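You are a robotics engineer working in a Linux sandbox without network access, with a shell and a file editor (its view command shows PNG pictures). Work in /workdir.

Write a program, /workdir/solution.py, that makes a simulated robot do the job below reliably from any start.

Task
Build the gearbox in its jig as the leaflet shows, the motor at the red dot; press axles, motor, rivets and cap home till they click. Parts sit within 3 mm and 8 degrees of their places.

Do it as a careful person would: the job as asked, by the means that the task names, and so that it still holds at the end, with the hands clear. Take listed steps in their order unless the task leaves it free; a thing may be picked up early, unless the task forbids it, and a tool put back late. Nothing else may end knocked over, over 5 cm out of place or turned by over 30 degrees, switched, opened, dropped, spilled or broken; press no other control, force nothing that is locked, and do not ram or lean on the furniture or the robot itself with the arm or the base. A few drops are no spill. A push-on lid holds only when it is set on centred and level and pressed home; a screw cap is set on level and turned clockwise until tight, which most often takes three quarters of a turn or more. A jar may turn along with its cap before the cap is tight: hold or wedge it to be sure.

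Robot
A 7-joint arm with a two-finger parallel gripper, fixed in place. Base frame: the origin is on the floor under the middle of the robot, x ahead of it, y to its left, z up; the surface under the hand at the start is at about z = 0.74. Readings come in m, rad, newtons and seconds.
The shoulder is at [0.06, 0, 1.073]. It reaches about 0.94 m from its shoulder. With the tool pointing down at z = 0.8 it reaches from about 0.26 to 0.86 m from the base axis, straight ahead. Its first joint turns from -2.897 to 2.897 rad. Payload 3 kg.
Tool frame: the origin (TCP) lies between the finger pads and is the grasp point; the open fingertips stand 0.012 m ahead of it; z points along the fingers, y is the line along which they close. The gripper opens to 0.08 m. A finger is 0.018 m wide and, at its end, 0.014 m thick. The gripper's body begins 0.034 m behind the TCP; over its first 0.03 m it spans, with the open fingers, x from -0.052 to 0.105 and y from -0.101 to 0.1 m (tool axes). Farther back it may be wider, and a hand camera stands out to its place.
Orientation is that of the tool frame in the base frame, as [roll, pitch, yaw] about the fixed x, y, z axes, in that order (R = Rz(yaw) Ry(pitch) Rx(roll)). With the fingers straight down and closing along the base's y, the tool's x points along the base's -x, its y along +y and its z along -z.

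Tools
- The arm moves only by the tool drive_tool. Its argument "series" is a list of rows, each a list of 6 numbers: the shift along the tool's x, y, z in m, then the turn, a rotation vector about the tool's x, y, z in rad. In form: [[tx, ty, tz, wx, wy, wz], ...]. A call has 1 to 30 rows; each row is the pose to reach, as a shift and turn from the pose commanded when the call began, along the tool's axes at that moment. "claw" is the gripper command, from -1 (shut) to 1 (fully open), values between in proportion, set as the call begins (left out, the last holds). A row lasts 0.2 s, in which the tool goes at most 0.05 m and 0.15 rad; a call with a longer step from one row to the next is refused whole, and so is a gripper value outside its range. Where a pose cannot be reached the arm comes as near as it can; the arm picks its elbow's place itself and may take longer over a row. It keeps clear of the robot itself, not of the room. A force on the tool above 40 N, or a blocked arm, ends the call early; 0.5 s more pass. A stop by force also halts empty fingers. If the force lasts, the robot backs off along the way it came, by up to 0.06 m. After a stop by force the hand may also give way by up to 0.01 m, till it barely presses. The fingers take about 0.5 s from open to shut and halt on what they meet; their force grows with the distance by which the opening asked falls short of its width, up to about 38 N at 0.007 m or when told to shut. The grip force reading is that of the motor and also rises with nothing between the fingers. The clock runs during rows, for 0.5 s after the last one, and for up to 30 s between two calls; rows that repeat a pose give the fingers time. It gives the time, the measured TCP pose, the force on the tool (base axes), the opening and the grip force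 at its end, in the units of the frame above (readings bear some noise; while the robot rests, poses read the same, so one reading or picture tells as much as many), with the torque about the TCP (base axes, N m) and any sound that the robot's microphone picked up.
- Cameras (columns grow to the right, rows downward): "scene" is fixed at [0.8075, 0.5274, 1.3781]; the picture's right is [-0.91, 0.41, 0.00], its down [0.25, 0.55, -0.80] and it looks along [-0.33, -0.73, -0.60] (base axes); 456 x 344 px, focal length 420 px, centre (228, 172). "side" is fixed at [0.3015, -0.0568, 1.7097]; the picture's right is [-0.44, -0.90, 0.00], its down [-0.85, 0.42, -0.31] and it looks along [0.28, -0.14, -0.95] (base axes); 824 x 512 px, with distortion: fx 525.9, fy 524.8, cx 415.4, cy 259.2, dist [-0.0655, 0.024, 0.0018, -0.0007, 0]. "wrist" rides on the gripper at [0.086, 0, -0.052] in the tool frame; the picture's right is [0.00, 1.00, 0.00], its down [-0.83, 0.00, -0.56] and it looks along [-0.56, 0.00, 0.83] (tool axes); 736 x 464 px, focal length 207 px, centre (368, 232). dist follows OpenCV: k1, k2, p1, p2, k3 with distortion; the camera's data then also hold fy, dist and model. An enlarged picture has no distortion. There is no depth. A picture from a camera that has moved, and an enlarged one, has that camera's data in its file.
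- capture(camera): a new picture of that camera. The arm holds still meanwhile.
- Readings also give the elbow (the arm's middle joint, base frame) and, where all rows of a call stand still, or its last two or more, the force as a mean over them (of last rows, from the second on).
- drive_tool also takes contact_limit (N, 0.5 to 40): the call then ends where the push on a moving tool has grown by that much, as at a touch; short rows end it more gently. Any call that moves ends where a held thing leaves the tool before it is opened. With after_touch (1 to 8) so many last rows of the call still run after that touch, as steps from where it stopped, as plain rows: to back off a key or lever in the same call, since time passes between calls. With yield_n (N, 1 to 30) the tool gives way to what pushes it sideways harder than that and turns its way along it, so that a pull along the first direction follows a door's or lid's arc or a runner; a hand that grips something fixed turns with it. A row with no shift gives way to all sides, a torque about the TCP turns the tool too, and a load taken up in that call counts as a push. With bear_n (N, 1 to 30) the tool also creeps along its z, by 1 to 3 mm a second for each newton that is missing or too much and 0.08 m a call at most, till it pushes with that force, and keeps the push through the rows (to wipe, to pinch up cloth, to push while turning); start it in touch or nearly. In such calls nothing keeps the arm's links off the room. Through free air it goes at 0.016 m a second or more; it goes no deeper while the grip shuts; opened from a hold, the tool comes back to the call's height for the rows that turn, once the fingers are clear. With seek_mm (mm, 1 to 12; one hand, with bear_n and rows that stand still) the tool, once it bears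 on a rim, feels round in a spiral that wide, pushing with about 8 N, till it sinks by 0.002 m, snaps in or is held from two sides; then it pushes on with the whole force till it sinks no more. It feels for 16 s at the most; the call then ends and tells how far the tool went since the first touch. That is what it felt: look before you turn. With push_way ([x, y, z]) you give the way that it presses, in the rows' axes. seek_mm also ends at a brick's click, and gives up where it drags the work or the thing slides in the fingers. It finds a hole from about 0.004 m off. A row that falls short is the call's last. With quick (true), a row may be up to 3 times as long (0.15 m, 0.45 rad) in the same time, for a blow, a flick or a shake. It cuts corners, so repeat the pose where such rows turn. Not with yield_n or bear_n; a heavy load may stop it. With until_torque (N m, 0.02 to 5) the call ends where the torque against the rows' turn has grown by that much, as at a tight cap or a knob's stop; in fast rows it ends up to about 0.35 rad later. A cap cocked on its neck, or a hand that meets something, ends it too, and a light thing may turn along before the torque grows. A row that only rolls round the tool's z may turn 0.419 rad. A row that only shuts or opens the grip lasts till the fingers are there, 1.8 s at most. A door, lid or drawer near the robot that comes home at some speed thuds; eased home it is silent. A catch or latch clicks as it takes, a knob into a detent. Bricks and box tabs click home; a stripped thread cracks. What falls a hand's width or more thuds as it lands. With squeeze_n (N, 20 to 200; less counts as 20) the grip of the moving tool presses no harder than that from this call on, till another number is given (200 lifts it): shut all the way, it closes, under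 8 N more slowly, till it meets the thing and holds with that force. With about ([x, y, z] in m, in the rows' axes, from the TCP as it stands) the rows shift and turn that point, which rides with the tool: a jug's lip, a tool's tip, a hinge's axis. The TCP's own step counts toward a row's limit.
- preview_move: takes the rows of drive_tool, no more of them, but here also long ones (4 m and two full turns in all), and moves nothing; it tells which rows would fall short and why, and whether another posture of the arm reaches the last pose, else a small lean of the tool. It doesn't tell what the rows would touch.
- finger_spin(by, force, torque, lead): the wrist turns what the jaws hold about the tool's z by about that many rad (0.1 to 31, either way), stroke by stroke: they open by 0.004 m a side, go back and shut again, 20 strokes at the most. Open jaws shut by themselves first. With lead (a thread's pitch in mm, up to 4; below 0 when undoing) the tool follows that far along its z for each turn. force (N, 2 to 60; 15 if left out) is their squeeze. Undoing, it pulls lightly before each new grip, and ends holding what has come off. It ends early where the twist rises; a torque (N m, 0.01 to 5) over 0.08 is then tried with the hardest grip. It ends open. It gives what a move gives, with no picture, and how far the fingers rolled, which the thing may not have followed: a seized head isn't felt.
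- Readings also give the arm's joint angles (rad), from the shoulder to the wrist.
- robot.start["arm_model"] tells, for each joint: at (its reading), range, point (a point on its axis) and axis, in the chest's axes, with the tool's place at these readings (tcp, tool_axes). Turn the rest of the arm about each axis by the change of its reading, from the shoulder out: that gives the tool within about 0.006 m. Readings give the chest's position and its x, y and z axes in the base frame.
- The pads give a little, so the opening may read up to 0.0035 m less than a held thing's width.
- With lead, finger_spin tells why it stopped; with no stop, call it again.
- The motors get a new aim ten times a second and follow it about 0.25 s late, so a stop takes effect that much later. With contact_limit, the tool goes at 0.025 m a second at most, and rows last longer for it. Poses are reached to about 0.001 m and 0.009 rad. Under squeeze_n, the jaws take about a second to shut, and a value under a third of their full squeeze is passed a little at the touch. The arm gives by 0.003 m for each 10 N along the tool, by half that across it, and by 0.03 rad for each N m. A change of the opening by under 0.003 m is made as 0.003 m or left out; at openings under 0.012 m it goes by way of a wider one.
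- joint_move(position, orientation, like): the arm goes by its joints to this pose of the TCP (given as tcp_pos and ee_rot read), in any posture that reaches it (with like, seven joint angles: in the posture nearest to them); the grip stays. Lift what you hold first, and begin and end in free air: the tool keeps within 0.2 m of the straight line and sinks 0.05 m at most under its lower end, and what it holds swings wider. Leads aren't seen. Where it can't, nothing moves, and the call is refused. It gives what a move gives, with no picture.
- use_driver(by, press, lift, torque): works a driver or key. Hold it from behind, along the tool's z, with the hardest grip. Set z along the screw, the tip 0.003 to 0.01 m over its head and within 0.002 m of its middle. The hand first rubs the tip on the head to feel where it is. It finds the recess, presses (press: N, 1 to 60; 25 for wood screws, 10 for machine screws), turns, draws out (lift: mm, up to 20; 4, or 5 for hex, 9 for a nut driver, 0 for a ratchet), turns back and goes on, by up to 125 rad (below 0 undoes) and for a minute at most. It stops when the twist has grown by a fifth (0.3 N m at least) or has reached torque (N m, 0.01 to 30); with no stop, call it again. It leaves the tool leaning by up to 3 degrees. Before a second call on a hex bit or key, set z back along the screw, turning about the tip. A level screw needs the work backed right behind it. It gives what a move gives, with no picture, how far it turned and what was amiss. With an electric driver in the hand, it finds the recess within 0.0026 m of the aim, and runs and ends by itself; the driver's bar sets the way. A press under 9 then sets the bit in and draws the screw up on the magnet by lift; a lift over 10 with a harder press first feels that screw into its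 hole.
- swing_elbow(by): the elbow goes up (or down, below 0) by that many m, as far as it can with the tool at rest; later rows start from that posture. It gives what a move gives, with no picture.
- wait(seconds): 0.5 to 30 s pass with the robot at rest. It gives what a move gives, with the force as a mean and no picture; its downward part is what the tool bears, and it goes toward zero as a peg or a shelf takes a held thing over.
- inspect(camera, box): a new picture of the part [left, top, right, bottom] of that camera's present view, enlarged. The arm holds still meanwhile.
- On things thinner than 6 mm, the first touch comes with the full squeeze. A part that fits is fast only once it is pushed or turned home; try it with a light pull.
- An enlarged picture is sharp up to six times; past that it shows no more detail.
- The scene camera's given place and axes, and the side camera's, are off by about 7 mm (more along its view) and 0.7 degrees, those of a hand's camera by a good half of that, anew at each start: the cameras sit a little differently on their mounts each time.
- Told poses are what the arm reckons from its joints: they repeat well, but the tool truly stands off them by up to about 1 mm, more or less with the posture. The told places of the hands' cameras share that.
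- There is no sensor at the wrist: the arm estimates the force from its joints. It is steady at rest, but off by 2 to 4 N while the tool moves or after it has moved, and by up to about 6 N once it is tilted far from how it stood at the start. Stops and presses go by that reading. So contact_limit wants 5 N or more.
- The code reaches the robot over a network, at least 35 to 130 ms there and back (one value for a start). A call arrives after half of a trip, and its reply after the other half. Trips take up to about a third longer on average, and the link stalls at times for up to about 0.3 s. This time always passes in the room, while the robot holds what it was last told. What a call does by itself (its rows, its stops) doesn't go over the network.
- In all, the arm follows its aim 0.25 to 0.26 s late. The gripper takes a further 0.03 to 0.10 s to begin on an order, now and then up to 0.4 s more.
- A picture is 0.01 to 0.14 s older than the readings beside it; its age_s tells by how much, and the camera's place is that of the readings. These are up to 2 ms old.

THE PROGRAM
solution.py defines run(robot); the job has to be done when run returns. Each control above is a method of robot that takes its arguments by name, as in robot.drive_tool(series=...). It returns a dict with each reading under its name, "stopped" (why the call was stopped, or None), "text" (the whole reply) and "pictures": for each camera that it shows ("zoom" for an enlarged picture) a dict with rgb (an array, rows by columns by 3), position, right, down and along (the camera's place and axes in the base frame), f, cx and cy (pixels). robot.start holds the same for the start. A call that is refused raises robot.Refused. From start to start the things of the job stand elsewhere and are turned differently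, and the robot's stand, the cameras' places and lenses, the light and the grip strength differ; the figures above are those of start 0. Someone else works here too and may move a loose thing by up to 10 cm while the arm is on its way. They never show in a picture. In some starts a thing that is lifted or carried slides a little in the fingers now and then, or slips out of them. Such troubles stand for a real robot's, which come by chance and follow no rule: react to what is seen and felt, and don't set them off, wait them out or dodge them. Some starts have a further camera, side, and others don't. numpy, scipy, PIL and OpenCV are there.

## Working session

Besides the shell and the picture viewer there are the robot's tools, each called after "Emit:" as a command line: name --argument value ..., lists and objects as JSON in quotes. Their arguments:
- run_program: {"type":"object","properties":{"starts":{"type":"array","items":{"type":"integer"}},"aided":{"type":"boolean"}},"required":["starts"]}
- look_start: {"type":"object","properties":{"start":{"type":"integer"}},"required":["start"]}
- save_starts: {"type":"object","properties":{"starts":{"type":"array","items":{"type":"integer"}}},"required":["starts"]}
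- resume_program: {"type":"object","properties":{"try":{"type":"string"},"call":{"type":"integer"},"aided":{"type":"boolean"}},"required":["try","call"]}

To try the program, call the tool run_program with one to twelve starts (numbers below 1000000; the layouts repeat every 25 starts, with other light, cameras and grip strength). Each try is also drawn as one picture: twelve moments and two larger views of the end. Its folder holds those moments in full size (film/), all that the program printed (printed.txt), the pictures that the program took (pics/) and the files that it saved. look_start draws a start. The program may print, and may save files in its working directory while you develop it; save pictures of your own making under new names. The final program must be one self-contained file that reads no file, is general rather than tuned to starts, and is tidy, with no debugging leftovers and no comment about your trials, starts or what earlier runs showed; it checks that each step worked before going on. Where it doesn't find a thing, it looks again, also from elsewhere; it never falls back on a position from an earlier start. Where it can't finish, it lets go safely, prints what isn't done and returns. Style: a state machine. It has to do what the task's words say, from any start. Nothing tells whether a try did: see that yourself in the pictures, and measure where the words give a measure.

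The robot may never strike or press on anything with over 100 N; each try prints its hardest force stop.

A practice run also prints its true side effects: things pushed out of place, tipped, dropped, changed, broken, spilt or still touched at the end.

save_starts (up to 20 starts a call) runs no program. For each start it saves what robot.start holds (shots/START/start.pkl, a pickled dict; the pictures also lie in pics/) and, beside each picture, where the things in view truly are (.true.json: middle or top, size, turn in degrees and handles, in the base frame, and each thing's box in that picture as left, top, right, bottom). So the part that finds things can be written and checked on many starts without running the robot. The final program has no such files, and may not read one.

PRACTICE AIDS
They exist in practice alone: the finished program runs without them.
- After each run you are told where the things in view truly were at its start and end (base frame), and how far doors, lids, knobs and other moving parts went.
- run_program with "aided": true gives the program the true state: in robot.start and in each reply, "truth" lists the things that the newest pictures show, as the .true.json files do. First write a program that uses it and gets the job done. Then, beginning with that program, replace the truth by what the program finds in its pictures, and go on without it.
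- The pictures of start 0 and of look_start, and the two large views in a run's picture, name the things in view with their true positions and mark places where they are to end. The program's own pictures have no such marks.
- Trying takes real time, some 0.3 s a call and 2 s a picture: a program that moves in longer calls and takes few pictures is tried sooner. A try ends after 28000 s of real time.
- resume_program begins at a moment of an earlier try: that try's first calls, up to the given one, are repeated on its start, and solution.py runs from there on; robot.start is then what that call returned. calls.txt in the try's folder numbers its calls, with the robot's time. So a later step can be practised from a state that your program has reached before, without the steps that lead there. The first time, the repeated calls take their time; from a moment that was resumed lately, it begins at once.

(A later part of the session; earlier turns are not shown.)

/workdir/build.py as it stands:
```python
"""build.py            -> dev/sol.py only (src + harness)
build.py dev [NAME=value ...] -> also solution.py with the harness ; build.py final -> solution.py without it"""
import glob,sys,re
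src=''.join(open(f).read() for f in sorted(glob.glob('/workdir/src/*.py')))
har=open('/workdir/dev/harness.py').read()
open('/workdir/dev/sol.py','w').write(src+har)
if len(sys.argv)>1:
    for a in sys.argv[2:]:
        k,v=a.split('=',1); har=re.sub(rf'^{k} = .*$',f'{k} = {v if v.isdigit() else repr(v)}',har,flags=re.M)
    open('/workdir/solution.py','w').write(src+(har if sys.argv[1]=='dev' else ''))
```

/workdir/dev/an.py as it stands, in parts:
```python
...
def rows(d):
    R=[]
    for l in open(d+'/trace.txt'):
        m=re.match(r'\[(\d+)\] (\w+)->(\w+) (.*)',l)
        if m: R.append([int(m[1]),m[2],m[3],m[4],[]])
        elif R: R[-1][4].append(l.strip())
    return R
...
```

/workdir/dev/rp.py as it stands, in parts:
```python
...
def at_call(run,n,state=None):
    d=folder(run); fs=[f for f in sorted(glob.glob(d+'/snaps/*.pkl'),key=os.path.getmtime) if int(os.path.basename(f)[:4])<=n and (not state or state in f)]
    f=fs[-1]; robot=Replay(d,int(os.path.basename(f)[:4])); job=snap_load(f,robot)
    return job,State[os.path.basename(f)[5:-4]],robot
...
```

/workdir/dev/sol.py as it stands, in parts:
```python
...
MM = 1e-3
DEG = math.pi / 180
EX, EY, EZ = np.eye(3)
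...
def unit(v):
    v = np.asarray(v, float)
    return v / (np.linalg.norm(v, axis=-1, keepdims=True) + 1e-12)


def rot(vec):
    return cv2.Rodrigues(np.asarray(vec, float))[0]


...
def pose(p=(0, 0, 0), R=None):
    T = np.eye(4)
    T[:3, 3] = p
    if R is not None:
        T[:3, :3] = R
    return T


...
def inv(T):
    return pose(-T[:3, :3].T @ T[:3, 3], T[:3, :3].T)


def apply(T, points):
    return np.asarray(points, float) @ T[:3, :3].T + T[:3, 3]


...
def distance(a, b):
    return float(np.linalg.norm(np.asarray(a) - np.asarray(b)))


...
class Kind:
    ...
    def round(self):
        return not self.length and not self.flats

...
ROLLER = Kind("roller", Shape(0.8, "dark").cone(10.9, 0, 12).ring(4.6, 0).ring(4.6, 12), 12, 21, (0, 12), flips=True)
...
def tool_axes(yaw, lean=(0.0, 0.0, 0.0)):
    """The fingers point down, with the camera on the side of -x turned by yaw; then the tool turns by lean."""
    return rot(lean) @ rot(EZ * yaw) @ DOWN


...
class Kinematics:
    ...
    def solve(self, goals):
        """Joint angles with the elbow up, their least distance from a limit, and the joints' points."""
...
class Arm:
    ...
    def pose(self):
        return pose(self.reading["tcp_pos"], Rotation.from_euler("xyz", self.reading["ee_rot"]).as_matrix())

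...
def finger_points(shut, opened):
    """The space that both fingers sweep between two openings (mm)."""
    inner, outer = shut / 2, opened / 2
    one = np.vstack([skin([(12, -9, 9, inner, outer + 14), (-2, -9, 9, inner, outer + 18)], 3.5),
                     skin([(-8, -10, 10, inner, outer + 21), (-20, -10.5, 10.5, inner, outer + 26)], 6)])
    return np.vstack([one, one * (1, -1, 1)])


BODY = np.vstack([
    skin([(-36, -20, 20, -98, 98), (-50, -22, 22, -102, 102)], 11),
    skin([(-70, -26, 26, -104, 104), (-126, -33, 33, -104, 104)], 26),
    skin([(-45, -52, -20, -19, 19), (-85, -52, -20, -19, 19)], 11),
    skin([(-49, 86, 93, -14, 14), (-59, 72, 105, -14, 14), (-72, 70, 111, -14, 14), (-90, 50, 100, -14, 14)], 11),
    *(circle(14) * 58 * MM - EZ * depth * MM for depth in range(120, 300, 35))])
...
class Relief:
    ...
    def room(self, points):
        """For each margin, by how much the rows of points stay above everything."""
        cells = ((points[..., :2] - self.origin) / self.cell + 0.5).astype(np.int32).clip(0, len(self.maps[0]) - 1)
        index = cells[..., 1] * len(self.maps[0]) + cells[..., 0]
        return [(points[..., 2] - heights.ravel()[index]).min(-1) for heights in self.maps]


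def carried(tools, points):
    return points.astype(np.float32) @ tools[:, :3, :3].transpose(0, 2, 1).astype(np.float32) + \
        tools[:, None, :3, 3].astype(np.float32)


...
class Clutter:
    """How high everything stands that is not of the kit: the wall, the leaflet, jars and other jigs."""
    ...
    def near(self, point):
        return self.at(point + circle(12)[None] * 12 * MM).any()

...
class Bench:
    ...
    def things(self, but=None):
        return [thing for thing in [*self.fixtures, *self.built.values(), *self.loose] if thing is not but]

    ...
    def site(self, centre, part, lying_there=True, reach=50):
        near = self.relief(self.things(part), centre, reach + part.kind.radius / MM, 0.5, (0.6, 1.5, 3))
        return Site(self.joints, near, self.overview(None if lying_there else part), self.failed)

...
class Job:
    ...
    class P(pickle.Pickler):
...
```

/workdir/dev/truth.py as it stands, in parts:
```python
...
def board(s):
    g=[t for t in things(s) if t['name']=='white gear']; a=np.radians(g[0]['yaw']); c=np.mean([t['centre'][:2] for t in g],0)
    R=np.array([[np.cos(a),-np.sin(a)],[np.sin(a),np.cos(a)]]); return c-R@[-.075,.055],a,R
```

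```bash
cd /workdir && cat src/h_find.py; cat dev/t59.py; cat dev/t60.py
```

```text
# ---------------------------------------------------------------- finding large things

TABLE = 0.74
FIELD = (-560, 360), (-520, 260)        # the part of the bench that is searched, in mm from the board


def grid(T, xs, ys, cell, z=0.0):
    """Points over a rectangle that is given in mm in the frame T."""
    x, y = np.meshgrid(np.arange(*xs, cell), np.arange(*ys, cell))
    return apply(T, np.dstack([x, y, 0 * x + z]) * MM)


def shares(views, masks, points):
    """In what share of the views that show them the points lie in the masks."""
    total, count = 0.0, 0.01
    for view, mask in zip(views, masks):
        pixels = view.project(points)
        shown = view.holds(pixels)
        total, count = total + shown * sample(mask.astype(np.float32), pixels), count + shown
    return (total / count).astype(np.float32)


def best_rectangle(inside, around, halves, cell, step):
    """Where a rectangle best fills one map and is framed by another: score, row and column, angle."""
    reach = int((math.hypot(*halves) + 30) / cell)
    x, y = np.meshgrid(*[np.arange(-reach, reach + 1) * cell] * 2)
    best = (-np.inf,)
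    for angle in np.arange(0, 180, step) * DEG:
        outside = np.maximum(np.abs(x * math.cos(angle) + y * math.sin(angle)) - halves[0],
                             np.abs(y * math.cos(angle) - x * math.sin(angle)) - halves[1])
        score = sum(cv2.filter2D(values, -1, (kernel / kernel.sum()).astype(np.float32), borderType=cv2.BORDER_CONSTANT)
                    for values, kernel in ((inside, outside < 0), (around, (outside > 0) & (outside < 20))))
        best = max(best, (float(score.max()), np.unravel_index(score.argmax(), score.shape), angle))
    return best


def spot_board(views, frame, xs, ys, cell, step):
    """The beige board on its green mat, with its y pointing away from the robot: a score up to 2 and a pose."""
    points = grid(frame, xs, ys, cell, 4)
    colours = [chroma(view.rgb) for view in views]
    beige = shares(views, [(r > -0.03) & (r < 0.3) & (b > -0.5) & (b < -0.12) & (v > 60) for r, b, v in colours], points)
    mat = shares(views, [(r < -0.45) & (b > -0.35) & (b < 0.15) for r, b, _ in colours], points)
    score, index, angle = best_rectangle(1.2 * beige, 0.8 * (mat - beige), (155, 85), cell, step)
    x, y, _ = points[index]
    angle += heading(frame)
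    return score, flat_pose(x, y, TABLE, angle + math.pi * (np.cross(direction(angle), (x, y, 0))[2] < 0))


def spot_slab(kind, views, board, others):
    """The jig, the case or the plate: the share of its edges that were met, and its pose."""
    level, rise = {JIG: (8, 0), CASE: (8, 0), PLATE: (12, 9)}[kind]
    points = grid(board, *FIELD, 3, level)
    inside = shares(views, [evidence(view, kind.shape.colours[0], others).clip(0) for view in views], points)
    _, index, angle = best_rectangle(inside, -inside, kind.shape.corners.max(0)[:2] / MM, 3, 4)
    fits = []
    for turn in (0, math.pi):
        T = flat_pose(*points[index][:2], board[2, 3] + rise * MM, heading(board) + angle + turn)
        T, _ = fit_pose(views, kind, T, (6, 6, 6, 0.01, 0.01, 5), (4, 2.5, 1.5))
        lean = 0.01 if kind is JIG else 3
        T, met = fit_pose(views, kind, T, (2, 2, 2, lean, lean, 2), (1.5, 1, 0.6, 0.4))
        dot = shares(views, [view.mask("red") for view in views], at(T, *RED_DOT)[None, None]).item() if kind is JIG else 0
        fits.append((met + dot, met, T))
    return max(fits, key=first)[1:]


class Clutter:
    """How high everything stands that is not of the kit: the wall, the leaflet, jars and other jigs."""
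    CELL = 4

    def __init__(self, views, board, things, least):
        """What is narrower than least (mm) and not known is left out: it may be a part."""
        self.board = board
        points = grid(board, *FIELD, self.CELL)
        y = apply(inv(board), points)[..., 1] / MM
        blocks = [block for thing in things for block in thing.blocks]
        mats = [cv2.medianBlur(view.mask("mat"), 3) for view in views]
        ground = [mat + view.covered(blocks, 4) > 0 for mat, view in zip(mats, views)]
        seen = cv2.erode(np.uint8(shares(views, [np.ones_like(mat) for mat in mats], points) > 0.5), disc(4))
        last_seen = np.maximum.accumulate(seen * np.arange(len(seen))[:, None])
        free = np.take_along_axis(shares(views, ground, points), last_seen, 0)
        blocked = cv2.morphologyEx(np.uint8(free < 0.15), cv2.MORPH_OPEN, disc(2))
        blocked *= cv2.dilate(cv2.morphologyEx(blocked, cv2.MORPH_OPEN, disc(least / self.CELL / 2)), disc(6))
        heights = blocked * 120.0
        for z in range(114, 0, -6):
            heights[(blocked > 0) & (shares(views, ground, points + EZ * z * MM) > 0.15)] = z
        whole = cv2.morphologyEx(blocked, cv2.MORPH_CLOSE, disc(3))
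        broad = cv2.dilate(cv2.morphologyEx(whole, cv2.MORPH_OPEN, disc(11)), disc(6)) * blocked
        leaning = np.cumsum(broad * (y > -100), axis=0) * self.CELL / math.tan(LEAFLET_LEAN)
        heights = np.where(broad, np.where(y > 85, np.minimum(leaning + 4, 400), 20), heights)
        outline = np.zeros_like(blocked)
        fill_hull(outline, np.argwhere(cv2.erode(np.uint8(shares(views, mats, points) > 0.6), disc(2)))[:, ::-1])
        nearest = ndimage.distance_transform_edt(1 - outline, return_distances=False, return_indices=True)
        rows, columns = np.indices(outline.shape) - nearest
        wall = broad * (columns > np.maximum(0.5 * np.abs(rows), 1))
        heights[cv2.morphologyEx(wall, cv2.MORPH_OPEN, disc(3)) > 0] = 400
        self.heights = (heights * MM).astype(np.float32)

    def cells(self, points):
        return (apply(inv(self.board), points)[..., :2] / MM - (FIELD[0][0], FIELD[1][0])) / self.CELL

    def at(self, points):
        cells = self.cells(points).astype(np.float32)
        return cv2.remap(self.heights, cells[..., 0], cells[..., 1], cv2.INTER_NEAREST, borderMode=cv2.BORDER_REPLICATE)

    def near(self, point):
        return self.at(point + circle(12)[None] * 12 * MM).any()

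    def mark(self, view):
        """Tells a view which of its pixels show clutter, where a part is unlikely."""
        pixels = np.dstack(np.meshgrid(*[np.arange(1.5, size, 4) for size in view.size]))
        hit = sum(self.at(view.on_level(pixels, self.board[2, 3] + z)) > z for z in np.arange(0, 50, 8) * MM)
        view.weight = 1 - 0.65 * np.float32(cv2.resize(cv2.dilate(np.uint8(hit), disc(2)), view.size) > 0)
        return view


# ---------------------------------------------------------------- finding small parts

PATCH = 96


def evidence(view, colours, others, centre=None):
    """1 where a view shows the colours and -1 where not; 0 where other things explain either."""
    alike, before = [], []
    for thing in others:
        for block, shown in zip(thing.blocks, thing.kind.shape.colours):
            if set(shown) & set(colours):
                alike.append(block)
            if centre is not None and block[:, 2].max() > centre[2] - 3 * MM and \
                    np.linalg.norm((block - view.eye)[:, :2], axis=1).min() < distance(centre[:2], view.eye[:2]):
                before.append(block)
    hand = [apply(T, block) for shape, T in view.hand if shape is FINGER for block in shape.blocks]
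    mask = view.mask(*colours)
    return mask * view.weight * ~view.covered(alike + hand, 2) - (1 - mask) * ~view.covered(before + hand)


class Patch:
    """A small square of a view round a place, in which poses of a part are scored by its colours and edges."""

    def __init__(self, view, kind, centre, reach, others):
        self.view, self.kind, self.centre = view, kind, centre
        self.cell = (2 * (kind.radius + reach) + 6 * MM) / PATCH
        self.scale = (centre - view.eye) @ view.pose[:3, 2] / (view.f * self.cell)
        self.origin = view.project(centre) - PATCH / 2 / self.scale
        self.paints = sorted(set(kind.shape.colours) - {MIRROR}) + [MIRROR]
        layers = []
        for colours in self.paints[:-1]:
            shown = self.cut(evidence(view, colours, others, centre))
            layers += [shown, np.maximum(shown, 0)]
        level = np.log(self.cut(view.light, cv2.BORDER_REPLICATE) + 0.004)
        dx, dy = (cv2.Sobel(level, -1, *order) / 8 for order in ((1, 0), (0, 1)))
        power = (dx ** 2 + dy ** 2).sum(2)
        weight = 1 / (power + 0.002 + 4 * np.percentile(power, 30))
        layers += [cv2.GaussianBlur(part.sum(2) * weight, (0, 0), 0.8) for part in (dx ** 2 - dy ** 2, 2 * dx * dy)]
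        self.layers = np.array(layers, np.float32)
        self.spectra = fft.rfft2(self.layers)

    def cut(self, image, border=cv2.BORDER_CONSTANT):
        if self.scale < 0.7:
            image = cv2.blur(image, (2 * int(0.5 / self.scale) + 1,) * 2)
        warp = np.column_stack([np.eye(2), -self.origin]) * self.scale
        return cv2.warpAffine(image, warp, (PATCH, PATCH), borderMode=border)

    def pixels(self, points):
        return (self.view.project(points) - self.origin) * self.scale

    def kernels(self, T):
        shape = self.kind.shape
        drawn = np.zeros((PATCH, PATCH), np.uint8)
        blocks = [(apply(T, block), colours) for block, colours in zip(shape.blocks, shape.colours)]
        for block, colours in sorted(blocks, key=lambda b: -distance(b[0].mean(0), self.view.eye)):
            fill_hull(drawn, self.pixels(block), 1 + self.paints.index(colours))
        if self.kind.glint and abs(T[2, 2]) < 0.75:
            x, half, *ends = self.kind.glint
            streak = [at(pose(T[:3, 3], frame_along(T[:3, 2], EZ)), x, side * half, z) for side in SIDES for z in ends]
            fill_hull(drawn, self.pixels(streak), 1 + self.paints.index(("pale",)))
        weights = np.array([(drawn == i).sum() for i in range(1, len(self.paints))]) ** 0.5
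        kernels = []
        for i, weight in enumerate(weights):
            inside = (drawn == i + 1).astype(np.uint8)
            rim = (cv2.dilate(inside, disc(3 * MM / self.cell)) - inside) * (drawn != len(self.paints))
            share = weight / max(weights.sum(), 1)
            kernels += [inside * share / max(inside.sum(), 1), rim * -0.8 * share / max(rim.sum(), 1)]
        _, pixels, normals = seen_edges(self.view, shape, T, hand=False)
        cells = np.round((pixels - self.origin) * self.scale).astype(int).clip(0, PATCH - 1) @ (1, PATCH)
        for part in (normals[:, 0] ** 2 - normals[:, 1] ** 2, 2 * normals[:, 0] * normals[:, 1]):
            kernels.append(np.bincount(cells, part, PATCH ** 2).reshape(PATCH, PATCH) / (len(cells) + 1))
        return np.array(kernels, np.float32)

    def colour_score(self, T):
        return float((self.kernels(T) * self.layers)[:-2].sum())

    def shifts(self, points):
        """For places of the part's middle, the indices into what scores() gives."""
        return np.round(self.pixels(points) - PATCH / 2).astype(int) % PATCH @ (1, PATCH)

    def scores(self, T):
        return fft.irfft2((self.spectra * fft.rfft2(self.kernels(T)).conj()).sum(0), (PATCH, PATCH)).ravel()


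def attitudes(kind, leaning):
    """Turns in which a part may rest, each with a penalty for being unusual."""
    for tilt in np.arange(0, 91 if kind.flips or kind.shelf and not leaning else 181, 22.5 if leaning else 90):
        count = max(round((16 if tilt != 90 else 48 if kind is AXLE else 24) * math.sin(tilt * DEG)), 1 if kind.round else 12)
        rolls = (0, 30, 90, 150) if leaning and not kind.round and 0 < tilt < 180 else (0,)
        for turn, roll in itertools.product(np.arange(count) * 2 * math.pi / count, rolls):
            if turn < math.pi or not (kind.flips and tilt == 90):
                yield rot(EZ * turn) @ rot(EY * tilt * DEG) @ rot(EZ * roll * DEG), 0.04 * ((tilt % 90 != 0) + (roll != 0) + (tilt > 100))


def about_middle(kind, middle, R):
    return pose(middle - R[:, 2] * kind.height / 2 * MM, R)


def neighbours(kind, T):
    """Poses near to one, which a fit may have taken for it."""
    middle, axes = at(T, z=kind.height / 2), frame_along(T[:3, 2], -EZ)
    for side, axis in itertools.product(SIDES, axes.T):
        yield moved(T, side * axis * 2.5 * MM)
    turns = [axes[:, 0] * 15, axes[:, 1] * 20] + [axes[:, 2] * roll for roll in (18, 40, 80) if not kind.round]
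    for side, turn in itertools.product(SIDES, turns):
        yield about_middle(kind, middle, rot(side * turn * DEG) @ T[:3, :3])


def identify(kind, centre, views, others, floor, expected=None, close=True):
    """How a small part rests near a place: a score up to 1, and its pose."""
    reach = 12 * MM + 0.4 * kind.radius if close else 6 * MM + 0.7 * kind.radius
    others = [thing for thing in others if thing.kind.length or thing.kind is BOARD or thing.kind is JIG
              or distance(thing.middle, centre) < 0.1]
    patches = [Patch(view, kind, centre, reach, others) for view in views]
    steps = np.arange(-reach, reach, patches[0].cell * 1.5)
    places = centre + np.stack(np.meshgrid(steps, steps, steps), -1).reshape(-1, 3)
    places = places[np.linalg.norm(places - centre, axis=1) < reach]
    shifts = [patch.shifts(places) for patch in patches]
    guesses = []
    for R, penalty in attitudes(kind, close):
        T = about_middle(kind, centre, R)
        score = sum(patch.scores(T)[index] for patch, index in zip(patches, shifts)) / len(patches) - penalty
        score -= places[:, 2] < centre[2] + floor - apply(T, kind.shape.corners)[:, 2].min() - 3 * MM
        guesses.append((score.max(), about_middle(kind, places[score.argmax()], R)))
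    guesses.sort(key=lambda guess: -guess[0])
    if not close:
        return guesses[0][0] / 1.6, guesses[0][1]
    starts = [] if expected is None else [expected]
    for _, T in guesses:
        if all(angle_between(T[:3, 2], other[:3, 2]) > 20 * DEG or other is expected for other in starts):
            starts.append(T)
    solids = [thing.solid for thing in others]

    def fitted(T, lean=12.0, bonus=0.0):
        T, met = fit_pose(views, kind, T, (2, 2, 2, lean, lean, 12), (1.2, 0.8, 0.5, 0.35, 0.25), solids)
        return 0.6 * met + 0.4 * np.mean([patch.colour_score(T) for patch in patches]) + bonus, T

    best, before = max(map(fitted, starts[:4]), key=first), 0.0
    if best[0] < 0.75:
        best = max(best, *map(fitted, starts[4:10]), key=first)
    while max(before + 0.015, 0.3) < best[0] < 0.75:
        before, best = best[0], max(best, *map(fitted, neighbours(kind, best[1])), key=first)
    plumb = settled(kind, best[1], 15)
    return max(best, fitted(plumb, 0.01, 0.02), key=first) if abs(plumb[2, 2]) > 0.9999 else best


def likely_places(kind, views, board, others, levels, count):
    """The places where the views agree best on a part's colours."""
    colours = kind.shape.colours[0]
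    masks = [evidence(view, colours, others).clip(0) for view in views]
    pinions = [evidence(view, kind.shape.colours[-1], others).clip(0) for view in views if kind is MOTOR]
    size = {AXLE: 1.5, GEAR: 12, OUTPUT: 12}.get(kind, 0.3 * min(kind.width, kind.height))
    maps = []
    for z in levels:
        share = shares(views, masks, grid(board, *FIELD, 1.5, z))
        score = cv2.GaussianBlur(share ** 2, (0, 0), size / 1.5) - 0.8 * cv2.GaussianBlur(share, (0, 0), kind.radius / MM)
        if pinions:
            brass = shares(views, pinions, grid(board, *FIELD, 1.5, z))
            score = np.maximum(score, cv2.GaussianBlur(brass ** 2, (0, 0), 1.5) - cv2.GaussianBlur(brass, (0, 0), 8))
        maps.append(score)
    best, level = np.max(maps, 0), np.argmax(maps, 0)
    for _ in range(count):
        row, column = np.unravel_index(best.argmax(), best.shape)
        if best[row, column] < 0.05:
            return
        yield at(board, FIELD[0][0] + 1.5 * column, FIELD[1][0] + 1.5 * row, levels[level[row, column]])
        cv2.circle(best, (int(column), int(row)), round(kind.radius / MM / 1.5) + 1, 0, -1)


def nearest_views(views, point, count):
    shown = [view for view in views if view.holds(view.project(point), 15)]
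    return sorted(shown, key=lambda view: distance(view.eye, point))[:count]


def find_parts(kind, count, views, board, others, levels, doubted):
    """The likeliest parts of a small kind in views of the whole field, best first; doubted places count for less."""
    found = []
    for place in likely_places(kind, views, board, others, levels, 2 * count + 8):
        near = nearest_views(views, place, 3)
        if near:
            score, T = identify(kind, place, near, others, board[2, 3], close=False)
            middle = at(T, z=kind.height / 2)
            doubts = (len(near) < 2) + sum(distance(middle, other) < kind.radius + 4 * MM for other in doubted)
            covered = any(other.kind.width and other.hides(middle[None], middle + EZ)[0] for other in others)
            axis = apply(T, np.outer(np.linspace(0, kind.height * MM, 7), EZ))[None]
            weight = np.mean([sample(view.weight, view.project(axis)) for view in near])
            if score > 0.15 and not covered:
                found.append(Thing(kind, T, min(score, 0.99) * weight * 0.55 ** doubts))
    chosen = []
    for part in sorted(found, key=lambda part: -part.score):
        if all(distance(part.middle, other.middle) > 1.1 * kind.radius for other in chosen):
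            chosen.append(part)
    return chosen
from t50 import *
job,st,robot=at_call('023_start19',496,'PLAN'); b=job.bench; b.clutter=Clutter(job.views,b.board.pose,b.things(),16); show(job,job.part)
job,st,robot=at_call('023_start19',533,'PLAN'); b=job.bench; b.clutter=Clutter(job.views,b.board.pose,b.things(),16); b.loose=[p for p in b.loose if p.kind is not RIVET]; job.step=STEPS[-2]; show(job,job.part)
job,st,robot=at_call('021_start7',570,'PLAN'); b=job.bench; b.clutter=Clutter(job.views,b.board.pose,b.things(),16); show(job,job.part)
from t50 import *
def explore(job,p):
    b=job.bench; B=b.board.pose; b.clutter=Clutter(job.first_views,B,b.things(),16); site=b.site(p.middle,p,reach=100); mid=p.middle
    print(p.kind.name,'reach',distance(mid[:2],b.joints.shoulder[:2]))
    F=finger_points(p.kind.width,p.kind.width+OPENING); A=[];rows=[]
    for yaw,slant,lean in itertools.product(range(0,360,5),range(-24,25,3),range(-40,41,5)):
        R=B[:3,:3]@tool_axes(yaw*DEG)@rot(EY*lean*DEG)@rot(EX*slant*DEG); P=F@R.T; z0=0.7*MM-P[:,2].min()
        c=R@np.array([-np.clip(lean/2,-6,6),0,10])*MM; place=mid-c; place[2]=b.floor+z0
        A.append(pose(place,R)); rows.append((yaw,slant,lean))
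    A=np.array(A); rows=np.array(rows); q,room,_=b.joints.solve(A); ok=np.where(room>0.0)[0]
    t=np.concatenate([site.far.room(carried(A[c],BODY))[0] for c in np.array_split(ok,20)])/MM
    for s in range(0,25,3):
        m=np.abs(rows[ok,1])==s; good=m&(t>0)
        if good.any():
            i=np.where(good)[0][np.argsort(-room[ok][good])[:4]]; print(s,good.sum(),[(tuple(rows[ok[k]]),round(room[ok[k]],2),round(t[k])) for k in i])
        else: print(s,'reachable',m.sum())
np.set_printoptions(legacy='1.25')
job,st,robot=at_call('023_start19',496,'PLAN'); explore(job,job.part); explore(job,next(p for p in job.bench.loose if p.kind is ROLLER))
job,st,robot=at_call('021_start7',570,'PLAN'); explore(job,job.part)
```

```bash
cd /workdir && ls shots/19 shots/19/pics 2>/dev/null; cat dev/t50.py dev/truth.py dev/rp.py; cat src/b_shape.py | head -150
```

```text
shots/19:
pics
start.pkl

shots/19/pics:
000_scene.json
000_scene.png
000_scene.true.json
000_side.json
000_side.png
000_side.true.json
000_wrist.json
000_wrist.png
000_wrist.true.json
from rp import *
def show(job,p):
    b=job.bench; t=time.time(); m=b.plan(p,job.step,Counter())
    if not m: print(p.kind.name,None,round(time.time()-t)); return
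    put=m.spot@inv(m.part)@m.tool; c=inv(m.tool)@m.part
    print(p.kind.name,f't{tilt_of(p.pose)/DEG:.0f}',m.goal.name if m.goal else 'rake',f'cost {m.cost:.1f} w {m.width:.1f} rough {m.rough} tilt {tilt_of(m.tool@UPSIDE_DOWN)/DEG:.0f}->{tilt_of(put@UPSIDE_DOWN)/DEG:.0f} slant {np.arcsin(m.tool[2,1])/DEG:.0f} spot t{tilt_of(m.spot)/DEG:.0f} low {(apply(m.spot,p.kind.shape.corners)[:,2].min()-b.floor)/MM:.1f} mid',at(c,z=p.kind.height/2)/MM,f'{time.time()-t:.0f}s')
    return m
if __name__=='__main__':
    job,st,robot=at_call('021_start7',570,'PLAN'); b=job.bench; b.clutter=Clutter(job.views,b.board.pose,b.things(),16); show(job,job.part)
    job,st,robot=at_call('021_start9',575,'PLAN'); show(job,job.part)
    b=job.bench; spot=at(b.board.pose,-100,-250); b.loose.remove(job.part)
    for kind,tilt in ((GEAR,180),(GEAR,165),(OUTPUT,117),(OUTPUT,180),(SLEEVES[0],90),(SLEEVES[2],90),(CAP,180),(CAP,90),(ROLLER,90),(MOTOR,180),(MOTOR,90),(AXLE,90),(RIVET,90)):
      for yaw in (20,110):
        T=about_middle(kind,spot,rot(EZ*yaw*DEG)@rot(EY*tilt*DEG)); T[2,3]+=b.floor-apply(T,kind.shape.corners)[:,2].min(); p=Thing(kind,T); b.loose.append(p)
        job.step=next(s for s in STEPS if s.kind is kind); keep=b.built; b.built={s:keep.get(s) or Thing(s.kind,b.seat(s)) for s in STEPS[:STEPS.index(job.step)]}
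        show(job,p); b.loose.remove(p); b.built=keep
import json,numpy as np
def things(s):
    seen={}
    for c in ['side','scene','wrist']:
        try: d=json.load(open(f'/workdir/shots/{s%25}/pics/000_{c}.true.json'))
        except: continue
        for t in d['things']: seen[(t['name'],tuple(t['centre']))]=t
    return list(seen.values())
def board(s):
    g=[t for t in things(s) if t['name']=='white gear']; a=np.radians(g[0]['yaw']); c=np.mean([t['centre'][:2] for t in g],0)
    R=np.array([[np.cos(a),-np.sin(a)],[np.sin(a),np.cos(a)]]); return c-R@[-.075,.055],a,R
"offline replay: job,state,robot = at_call('015_start0', n) loads the last snapshot at or before call n"
from mt import *
import sol,glob,os,time,truth
from sol import _LOG,snap_load,traced
class Replay:
    class Refused(Exception): pass
    def __init__(s,d,n):
        s.d,s.n,s.t=d,n,0; s.log=pickle.load(open(d+'/log.pkl','rb'))
        ks=[k for k in sorted(s.log) if s.log[k][0]=='inspect']; fs=sorted(glob.glob(d+'/pics/*_zoom.png'),key=lambda f:int(os.path.basename(f).split('_')[0])); s.files=dict(zip(ks[::-1],fs[::-1])) if len(fs)>len(ks) else dict(zip(ks,fs))
        if os.path.exists(d+'/start.pkl'): s.start=pickle.load(open(d+'/start.pkl','rb'))
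    def reply(s,n):
        name,kw,r=s.log[n]; r=dict(r)
        if r.get('pictures'): r['pictures']={c:{**p,'rgb':cv2.imread(s.files[n])[:,:,::-1].copy()} for c,p in r['pictures'].items()}
        return name,r
    def __getattr__(s,name):
        def call(**kw):
            while True:
                s.n+=1; nm,r=s.reply(s.n)
                if nm==name: s.t=r.get('time',s.t); return r
                if name=='drive_tool':
                    s.n-=1; return s.reply(max(k for k in s.log if k<=s.n and s.log[k][0]==name))[1]
        return call
def folder(run): return sorted(glob.glob(f'/workdir/runs/*{run}'))[-1]
def at_call(run,n,state=None):
    d=folder(run); fs=[f for f in sorted(glob.glob(d+'/snaps/*.pkl'),key=os.path.getmtime) if int(os.path.basename(f)[:4])<=n and (not state or state in f)]
    f=fs[-1]; robot=Replay(d,int(os.path.basename(f)[:4])); job=snap_load(f,robot)
    return job,State[os.path.basename(f)[5:-4]],robot
def view_at(job,robot,n):
    "the picture of call n with the job's calibration"
    job.arm.reading=robot.reply(max(k for k in robot.log if k<=n and robot.log[k][0]=='drive_tool'))[1]
    v=job.eyes.adopt(View(robot.reply(n)[1]['pictures']['zoom']))
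    return job.bench.clutter.mark(v) if job.bench else v
def pics_after(robot,n,count): return [k for k in sorted(robot.log) if k>n and robot.log[k][0]=='inspect'][:count]
def show_log():
    print('\n'.join(_LOG)); _LOG.clear()
# ---------------------------------------------------------------- solids

def circle(count):
    angles = np.arange(count) * 2 * math.pi / count
    return np.column_stack([np.cos(angles), np.sin(angles), 0 * angles])


class Shape:
    """A rigid body made of upright cones and prisms. Sizes are given in mm and kept in m."""

    def __init__(self, spacing=1.5, *colours):
        self.spacing = spacing * MM
        self.brush = colours
        self.colours = []
        self.cones = []
        self.prisms = []
        self.outlines = []
        self.blocks = []
        self.points = np.zeros((0, 3))
        self.tangents = np.zeros((0, 3))

    def paint(self, *colours):
        """Sets the colours in which the next blocks may show."""
        self.brush = colours
        return self

    def _block(self, corners):
        self.blocks.append(np.array(corners) * MM)
        self.colours.append(self.brush)

    def _add(self, points, tangents):
        self.points = np.vstack([self.points, points])
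        self.tangents = np.vstack([self.tangents, tangents])
        return self

    def ring(self, r, z, x=0.0, y=0.0):
        radial = circle(max(12, int(2 * math.pi * r * MM / self.spacing)))
        return self._add((radial * r + (x, y, z)) * MM, np.cross(EZ, radial))

    def line(self, a, b):
        a, b = np.array(a) * MM, np.array(b) * MM
        n = max(1, int(distance(a, b) / self.spacing))
        t = (np.arange(n)[:, None] + 0.5) / n
        return self._add(a + t * (b - a), np.tile(unit(b - a), (n, 1)))

    def cone(self, r, z0, z1, x=0.0, y=0.0, r1=None, rims=(True, True), outline=True):
        r1 = r if r1 is None else r1
        self.cones.append(np.array([x, y, r, r1, z0, z1]) * MM)
        if outline:
            self.outlines.append((*self.cones[-1], 1.0))
        self._block(np.vstack([circle(20) * r + (x, y, z0), circle(20) * r1 + (x, y, z1)]))
        for drawn, radius, z in zip(rims, (r, r1), (z0, z1)):
            if drawn:
                self.ring(radius, z, x, y)
        return self

    def prism(self, corners, z0, z1, rims=(True, True), uprights=None):
        """Corners run counter-clockwise; uprights lists those whose upright edge shows."""
        corners = np.array(corners, float)
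        following = np.roll(corners, -1, axis=0)
        normals = unit(np.column_stack([following[:, 1] - corners[:, 1], corners[:, 0] - following[:, 0]]))
        normals = np.vstack([np.column_stack([normals, 0 * normals[:, 0]]), -EZ, EZ])
        offsets = np.r_[(normals[:-2, :2] * corners).sum(1), -z0, z1] * MM
        self.prisms.append((normals, offsets))
        self._block([(*corner, z) for z in (z0, z1) for corner in corners])
        for i, (a, b) in enumerate(zip(corners, following)):
            for drawn, z in zip(rims, (z0, z1)):
                if drawn:
                    self.line((*a, z), (*b, z))
            if uprights is None or i in uprights:
                self.line((*a, z0), (*a, z1))
        return self

    def box(self, xs, ys, zs, **options):
        (x0, x1), (y0, y1) = sorted(xs), sorted(ys)
        return self.prism([(x0, y0), (x1, y0), (x1, y1), (x0, y1)], *zs, **options)

    def barrel(self, r, half, z0, z1, rims=(True, True)):
        """A cylinder with two flats, at x = half and x = -half."""
        angles = np.linspace(-1, 1, 9) * math.asin(half / r)
        side = np.column_stack([-np.sin(angles), np.cos(angles)]) * r
        self.outlines.append((0.0, 0.0, r * MM, r * MM, z0 * MM, z1 * MM, half / r))
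        return self.prism(np.vstack([side, -side]), z0, z1, rims, uprights=(0, 8, 9, 17))

    def teeth(self, count, z0, z1, phase=0.0):
        """A gear of module 1: its solid core, the top edges of its teeth and the feet of their tips."""
        r = count / 2
        flank = [(r - 1.25, 0.8 + count / 180), (r, 0.78), (r + 1, 0.35)]
        tooth = [(x, -y, 0) for x, y in flank] + [(x, y, 0) for x, y in flank[::-1]]
        corners = [rot(EZ * 2 * math.pi * (i + phase) / count) @ corner for i in range(count) for corner in tooth]
        for i, (a, b) in enumerate(zip(corners, corners[1:] + corners[:1])):
            for z in (z0, z1) if i % 6 == 2 and z0 == 0 else (z1,):
                self.line(a + z * EZ, b + z * EZ)
        return self.cone(r - 1.25, z0, z1, rims=(False, False), outline=False)

    def include(self, other, shift=(0, 0, 0), rims=True):
        """Adds another body, shifted by some mm."""
        x, y, z = shift = np.array(shift) * MM
        self.cones += [cone + (x, y, 0, 0, z, z) for cone in other.cones]
        self.outlines += [np.add(outline, (x, y, 0, 0, z, z, 0)) for outline in other.outlines]
        self.prisms += [(normals, offsets + normals @ shift) for normals, offsets in other.prisms]
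        return self._add(other.points + shift, other.tangents) if rims else self

    @cached_property
    def corners(self):
        return np.vstack(self.blocks)

    def edges(self, eye):
        """Points and tangents of all edges, with the cones' outlines as seen from eye."""
        points, tangents = [self.points], [self.tangents]
        for x, y, r0, r1, z0, z1, widest in self.outlines:
            away = math.hypot(eye[0] - x, eye[1] - y)
            cosine = (r0 + (r1 - r0) * (eye[2] - z0) / (z1 - z0)) / max(away, 1e-9)
            if abs(cosine) > 0.97:
                continue
            n = max(1, int((z1 - z0) / self.spacing))
            t = (np.arange(n)[:, None] + 0.5) / n
            for side in (-1, 1):
                radial = direction(math.atan2(eye[1] - y, eye[0] - x) + side * math.acos(cosine))
                a, b = radial * r0 + (x, y, z0), radial * r1 + (x, y, z1)
                if abs(radial[0]) <= widest:
                    points.append(a + t * (b - a))
                    tangents.append(np.tile(unit(b - a), (n, 1)))
        return np.vstack(points), np.vstack(tangents)

    def hides(self, points, eye, grow=-0.15 * MM):
        """Which of the points this body hides from eye."""
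        ray = eye - points
        hidden = np.zeros(len(points), bool)
        rise = np.where(np.abs(ray[:, 2]) < 1e-9, 1e-9, ray[:, 2])
        for x, y, r0, r1, z0, z1 in self.cones:
            ta, tb = (z0 - grow - points[:, 2]) / rise, (z1 + grow - points[:, 2]) / rise
            lo, hi = np.maximum(np.minimum(ta, tb), 0), np.minimum(np.maximum(ta, tb), 1)
            start = points[:, :2] - (x, y)
            nearest = -(start * ray[:, :2]).sum(1) / ((ray[:, :2] ** 2).sum(1) + 1e-12)
            t = np.clip(nearest, lo, np.maximum(lo, hi))
            radius = r0 + (r1 - r0) * np.clip((points[:, 2] + t * rise - z0) / (z1 - z0), 0, 1)
            hidden |= (lo < hi) & (np.linalg.norm(start + t[:, None] * ray[:, :2], axis=1) < radius + grow)
        for normals, offsets in self.prisms:
            speed = ray @ normals.T
            speed[np.abs(speed) < 1e-12] = 1e-12
            t = (offsets + grow - points @ normals.T) / speed
            lo = np.where(speed < 0, t, 0).max(1).clip(0)
            hidden |= lo < np.where(speed > 0, t, 1).min(1).clip(None, 1)
        return hidden
```

Emit:
look_start --start 19

```text
time: 0.0
tcp_pos: [0.4222, -0.1841, 0.9802]
ee_rot: [-3.142, 0.002, -3.142]
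force: [0.0, 0.0, 0.0]
ft_torque: [0.0, 0.0, 0.0]
finger_gap: 0.0799
finger_force: 0.2
joint angles: [0.087, -0.346, -0.572, 2.641, -0.255, 0.808, -0.279]
elbow: [0.022, -0.048, 1.394]
chest position: [-0.0, -0.0001, 1.0729]
chest axes: [[1.0, 0.0, 0.0], [0.0, 1.0, 0.0], [0.0, 0.0, 1.0]]
pictures: runs/030_start19/pics/000_scene.png, runs/030_start19/pics/000_wrist.png, runs/030_start19/pics/000_side.png
```

View /workdir/runs/030_start19/pics/000_side.png

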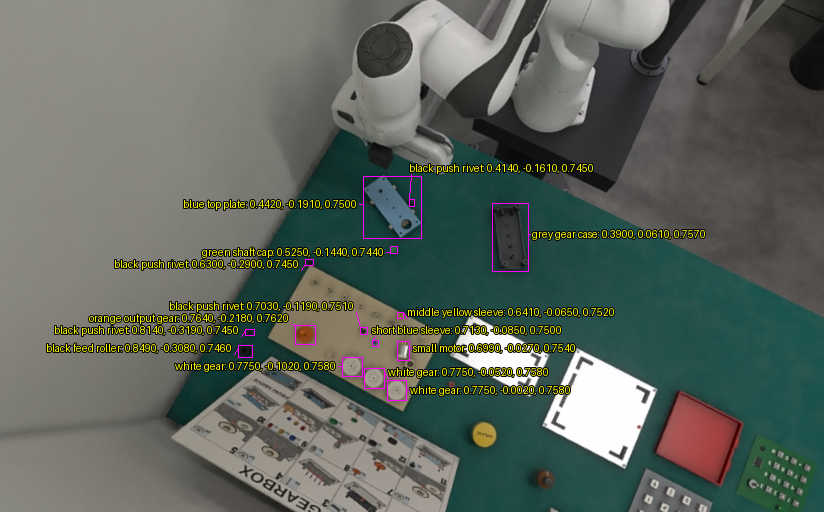

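View /workdir/runs/030_start19/pics/000_scene.png

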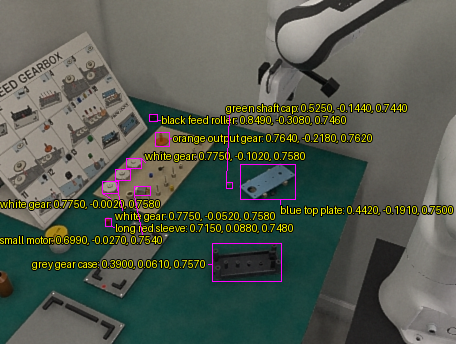

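```bash
cd /workdir && python build.py && cat > dev/t61.py <<'E'
from t50 import *
def explore(job,p):
    b=job.bench; B=b.board.pose; b.clutter=Clutter(job.first_views,B,b.things(),16); site=b.site(p.middle,p,reach=100); mid=p.middle
    out=unit((mid-b.joints.shoulder)*(1,1,0))
    print(p.kind.name,'reach',distance(mid[:2],b.joints.shoulder[:2]),'board',apply(inv(B),mid)/MM,'out',B[:3,:3].T@out)
    F=finger_points(0,0); A=[];rows=[]; C=apply(p.pose,p.kind.shape.corners); top=C[:,2].max()
    for yaw,slant,lean in itertools.product(range(0,360,5),range(-28,29,2),range(-40,41,5)):
        R=B[:3,:3]@tool_axes(yaw*DEG)@rot(EY*lean*DEG)@rot(EX*slant*DEG); P=F@R.T; z0=b.floor+1.0*MM-P[:,2].min()
        low=P[P[:,2]+z0<top-1.5*MM]
        for k,n in enumerate((R[:,0],-R[:,0],R[:,1],-R[:,1])):
            d=unit(n*(1,1,0))
            if d@out>0.1: continue
            s=np.cross(EZ,d); w=low@s
            place=mid+d*(((C-mid)@d).min()-1.5*MM-(P[P[:,2]+z0<top+1*MM]@d).max())-s*(w.max()+w.min())/2; place[2]=z0
            A.append(pose(place,R)); rows.append((yaw,slant,lean,k,round(np.degrees(np.arctan2(*(B[:3,:3].T@d)[1::-1]))),round(-d@out*100)))
    A=np.array(A); rows=np.array(rows); room=np.concatenate([b.joints.solve(A[c])[1] for c in np.array_split(np.arange(len(A)),10)]); ok=np.where(room>0.0)[0]
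    t=np.concatenate([site.far.room(carried(A[c],BODY))[0] for c in np.array_split(ok,20)])/MM
    f=np.concatenate([site.near.room(carried(A[c],F))[0] for c in np.array_split(ok,20)])/MM
    for lo in range(-10,100,20):
        m=(rows[ok,5]>=lo)&(rows[ok,5]<lo+20); good=m&(t>0)&(f>0)
        if good.any():
            i=np.where(good)[0][np.argsort(-np.minimum(room[ok][good]*50,t[good]))[:3]]; print(lo,good.sum(),[(tuple(rows[ok[k]]),round(room[ok[k]],2),round(t[k])) for k in i])
        else: print(lo,'reachable',m.sum())
np.set_printoptions(legacy='1.25',precision=2,suppress=True)
job,st,robot=at_call('023_start19',496,'PLAN'); explore(job,job.part); explore(job,next(p for p in job.bench.loose if p.kind is ROLLER))
job,st,robot=at_call('021_start7',570,'PLAN'); explore(job,job.part)
E
cd dev && time python t61.py
```

```text
rivet reach 0.8197644595719616 board [190.93  94.48   5.21] out [ 0.39  0.92 -0.  ]
-10 63 [((340, -14, 5, 1, -20, -5), 0.43, 20), ((340, -12, 5, 1, -20, -5), 0.36, 18), ((340, -16, 5, 1, -20, -5), 0.48, 17)]
10 60 [((350, -14, -15, 0, 170, 22), 0.45, 24), ((350, -14, -20, 0, 170, 22), 0.42, 22), ((350, -16, -15, 0, 170, 22), 0.5, 20)]
30 81 [((0, -14, -15, 0, -180, 39), 0.47, 24), ((355, -14, -15, 0, 175, 31), 0.46, 24), ((0, -12, -20, 0, -180, 39), 0.46, 22)]
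50 9 [((10, -18, -20, 0, -170, 54), 0.53, 16), ((10, -20, -20, 0, -170, 54), 0.53, 13), ((10, -22, -20, 0, -170, 54), 0.53, 9)]
70 reachable 3799
90 reachable 4437
roller reach 0.8493543093215494 board [182.1  130.     5.37] out [ 0.36  0.93 -0.  ]
-10 reachable 1800
10 4 [((355, -24, -10, 0, 175, 28), 0.29, 3), ((355, -26, -10, 0, 175, 28), 0.32, 3), ((350, -28, -5, 0, 170, 20), 0.36, 3)]
30 15 [((0, -22, -10, 0, -180, 36), 0.2, 11), ((0, -24, -10, 0, -180, 36), 0.26, 9), ((5, -24, -15, 0, -175, 44), 0.3, 8)]
50 1 [((10, -26, -15, 0, -170, 52), 0.33, 1)]
70 reachable 1259
90 reachable 1429
blue sleeve reach 0.8655140374294774 board [192.02  96.12   4.51] out [0.48 0.87 0.  ]
-10 reachable 990
10 reachable 909
30 18 [((0, -24, -20, 0, -180, 48), 0.09, 6), ((350, -26, -15, 0, 170, 33), 0.09, 4), ((355, -26, -15, 0, 175, 41), 0.08, 4)]
50 4 [((5, -26, -20, 0, -175, 56), 0.16, 3), ((5, -24, -20, 0, -175, 56), 0.09, 1), ((5, -28, -15, 0, -175, 56), 0.06, 1)]
70 reachable 597
90 reachable 841
real	0m31.837s
user	0m31.773s
sys	0m0.196s
```

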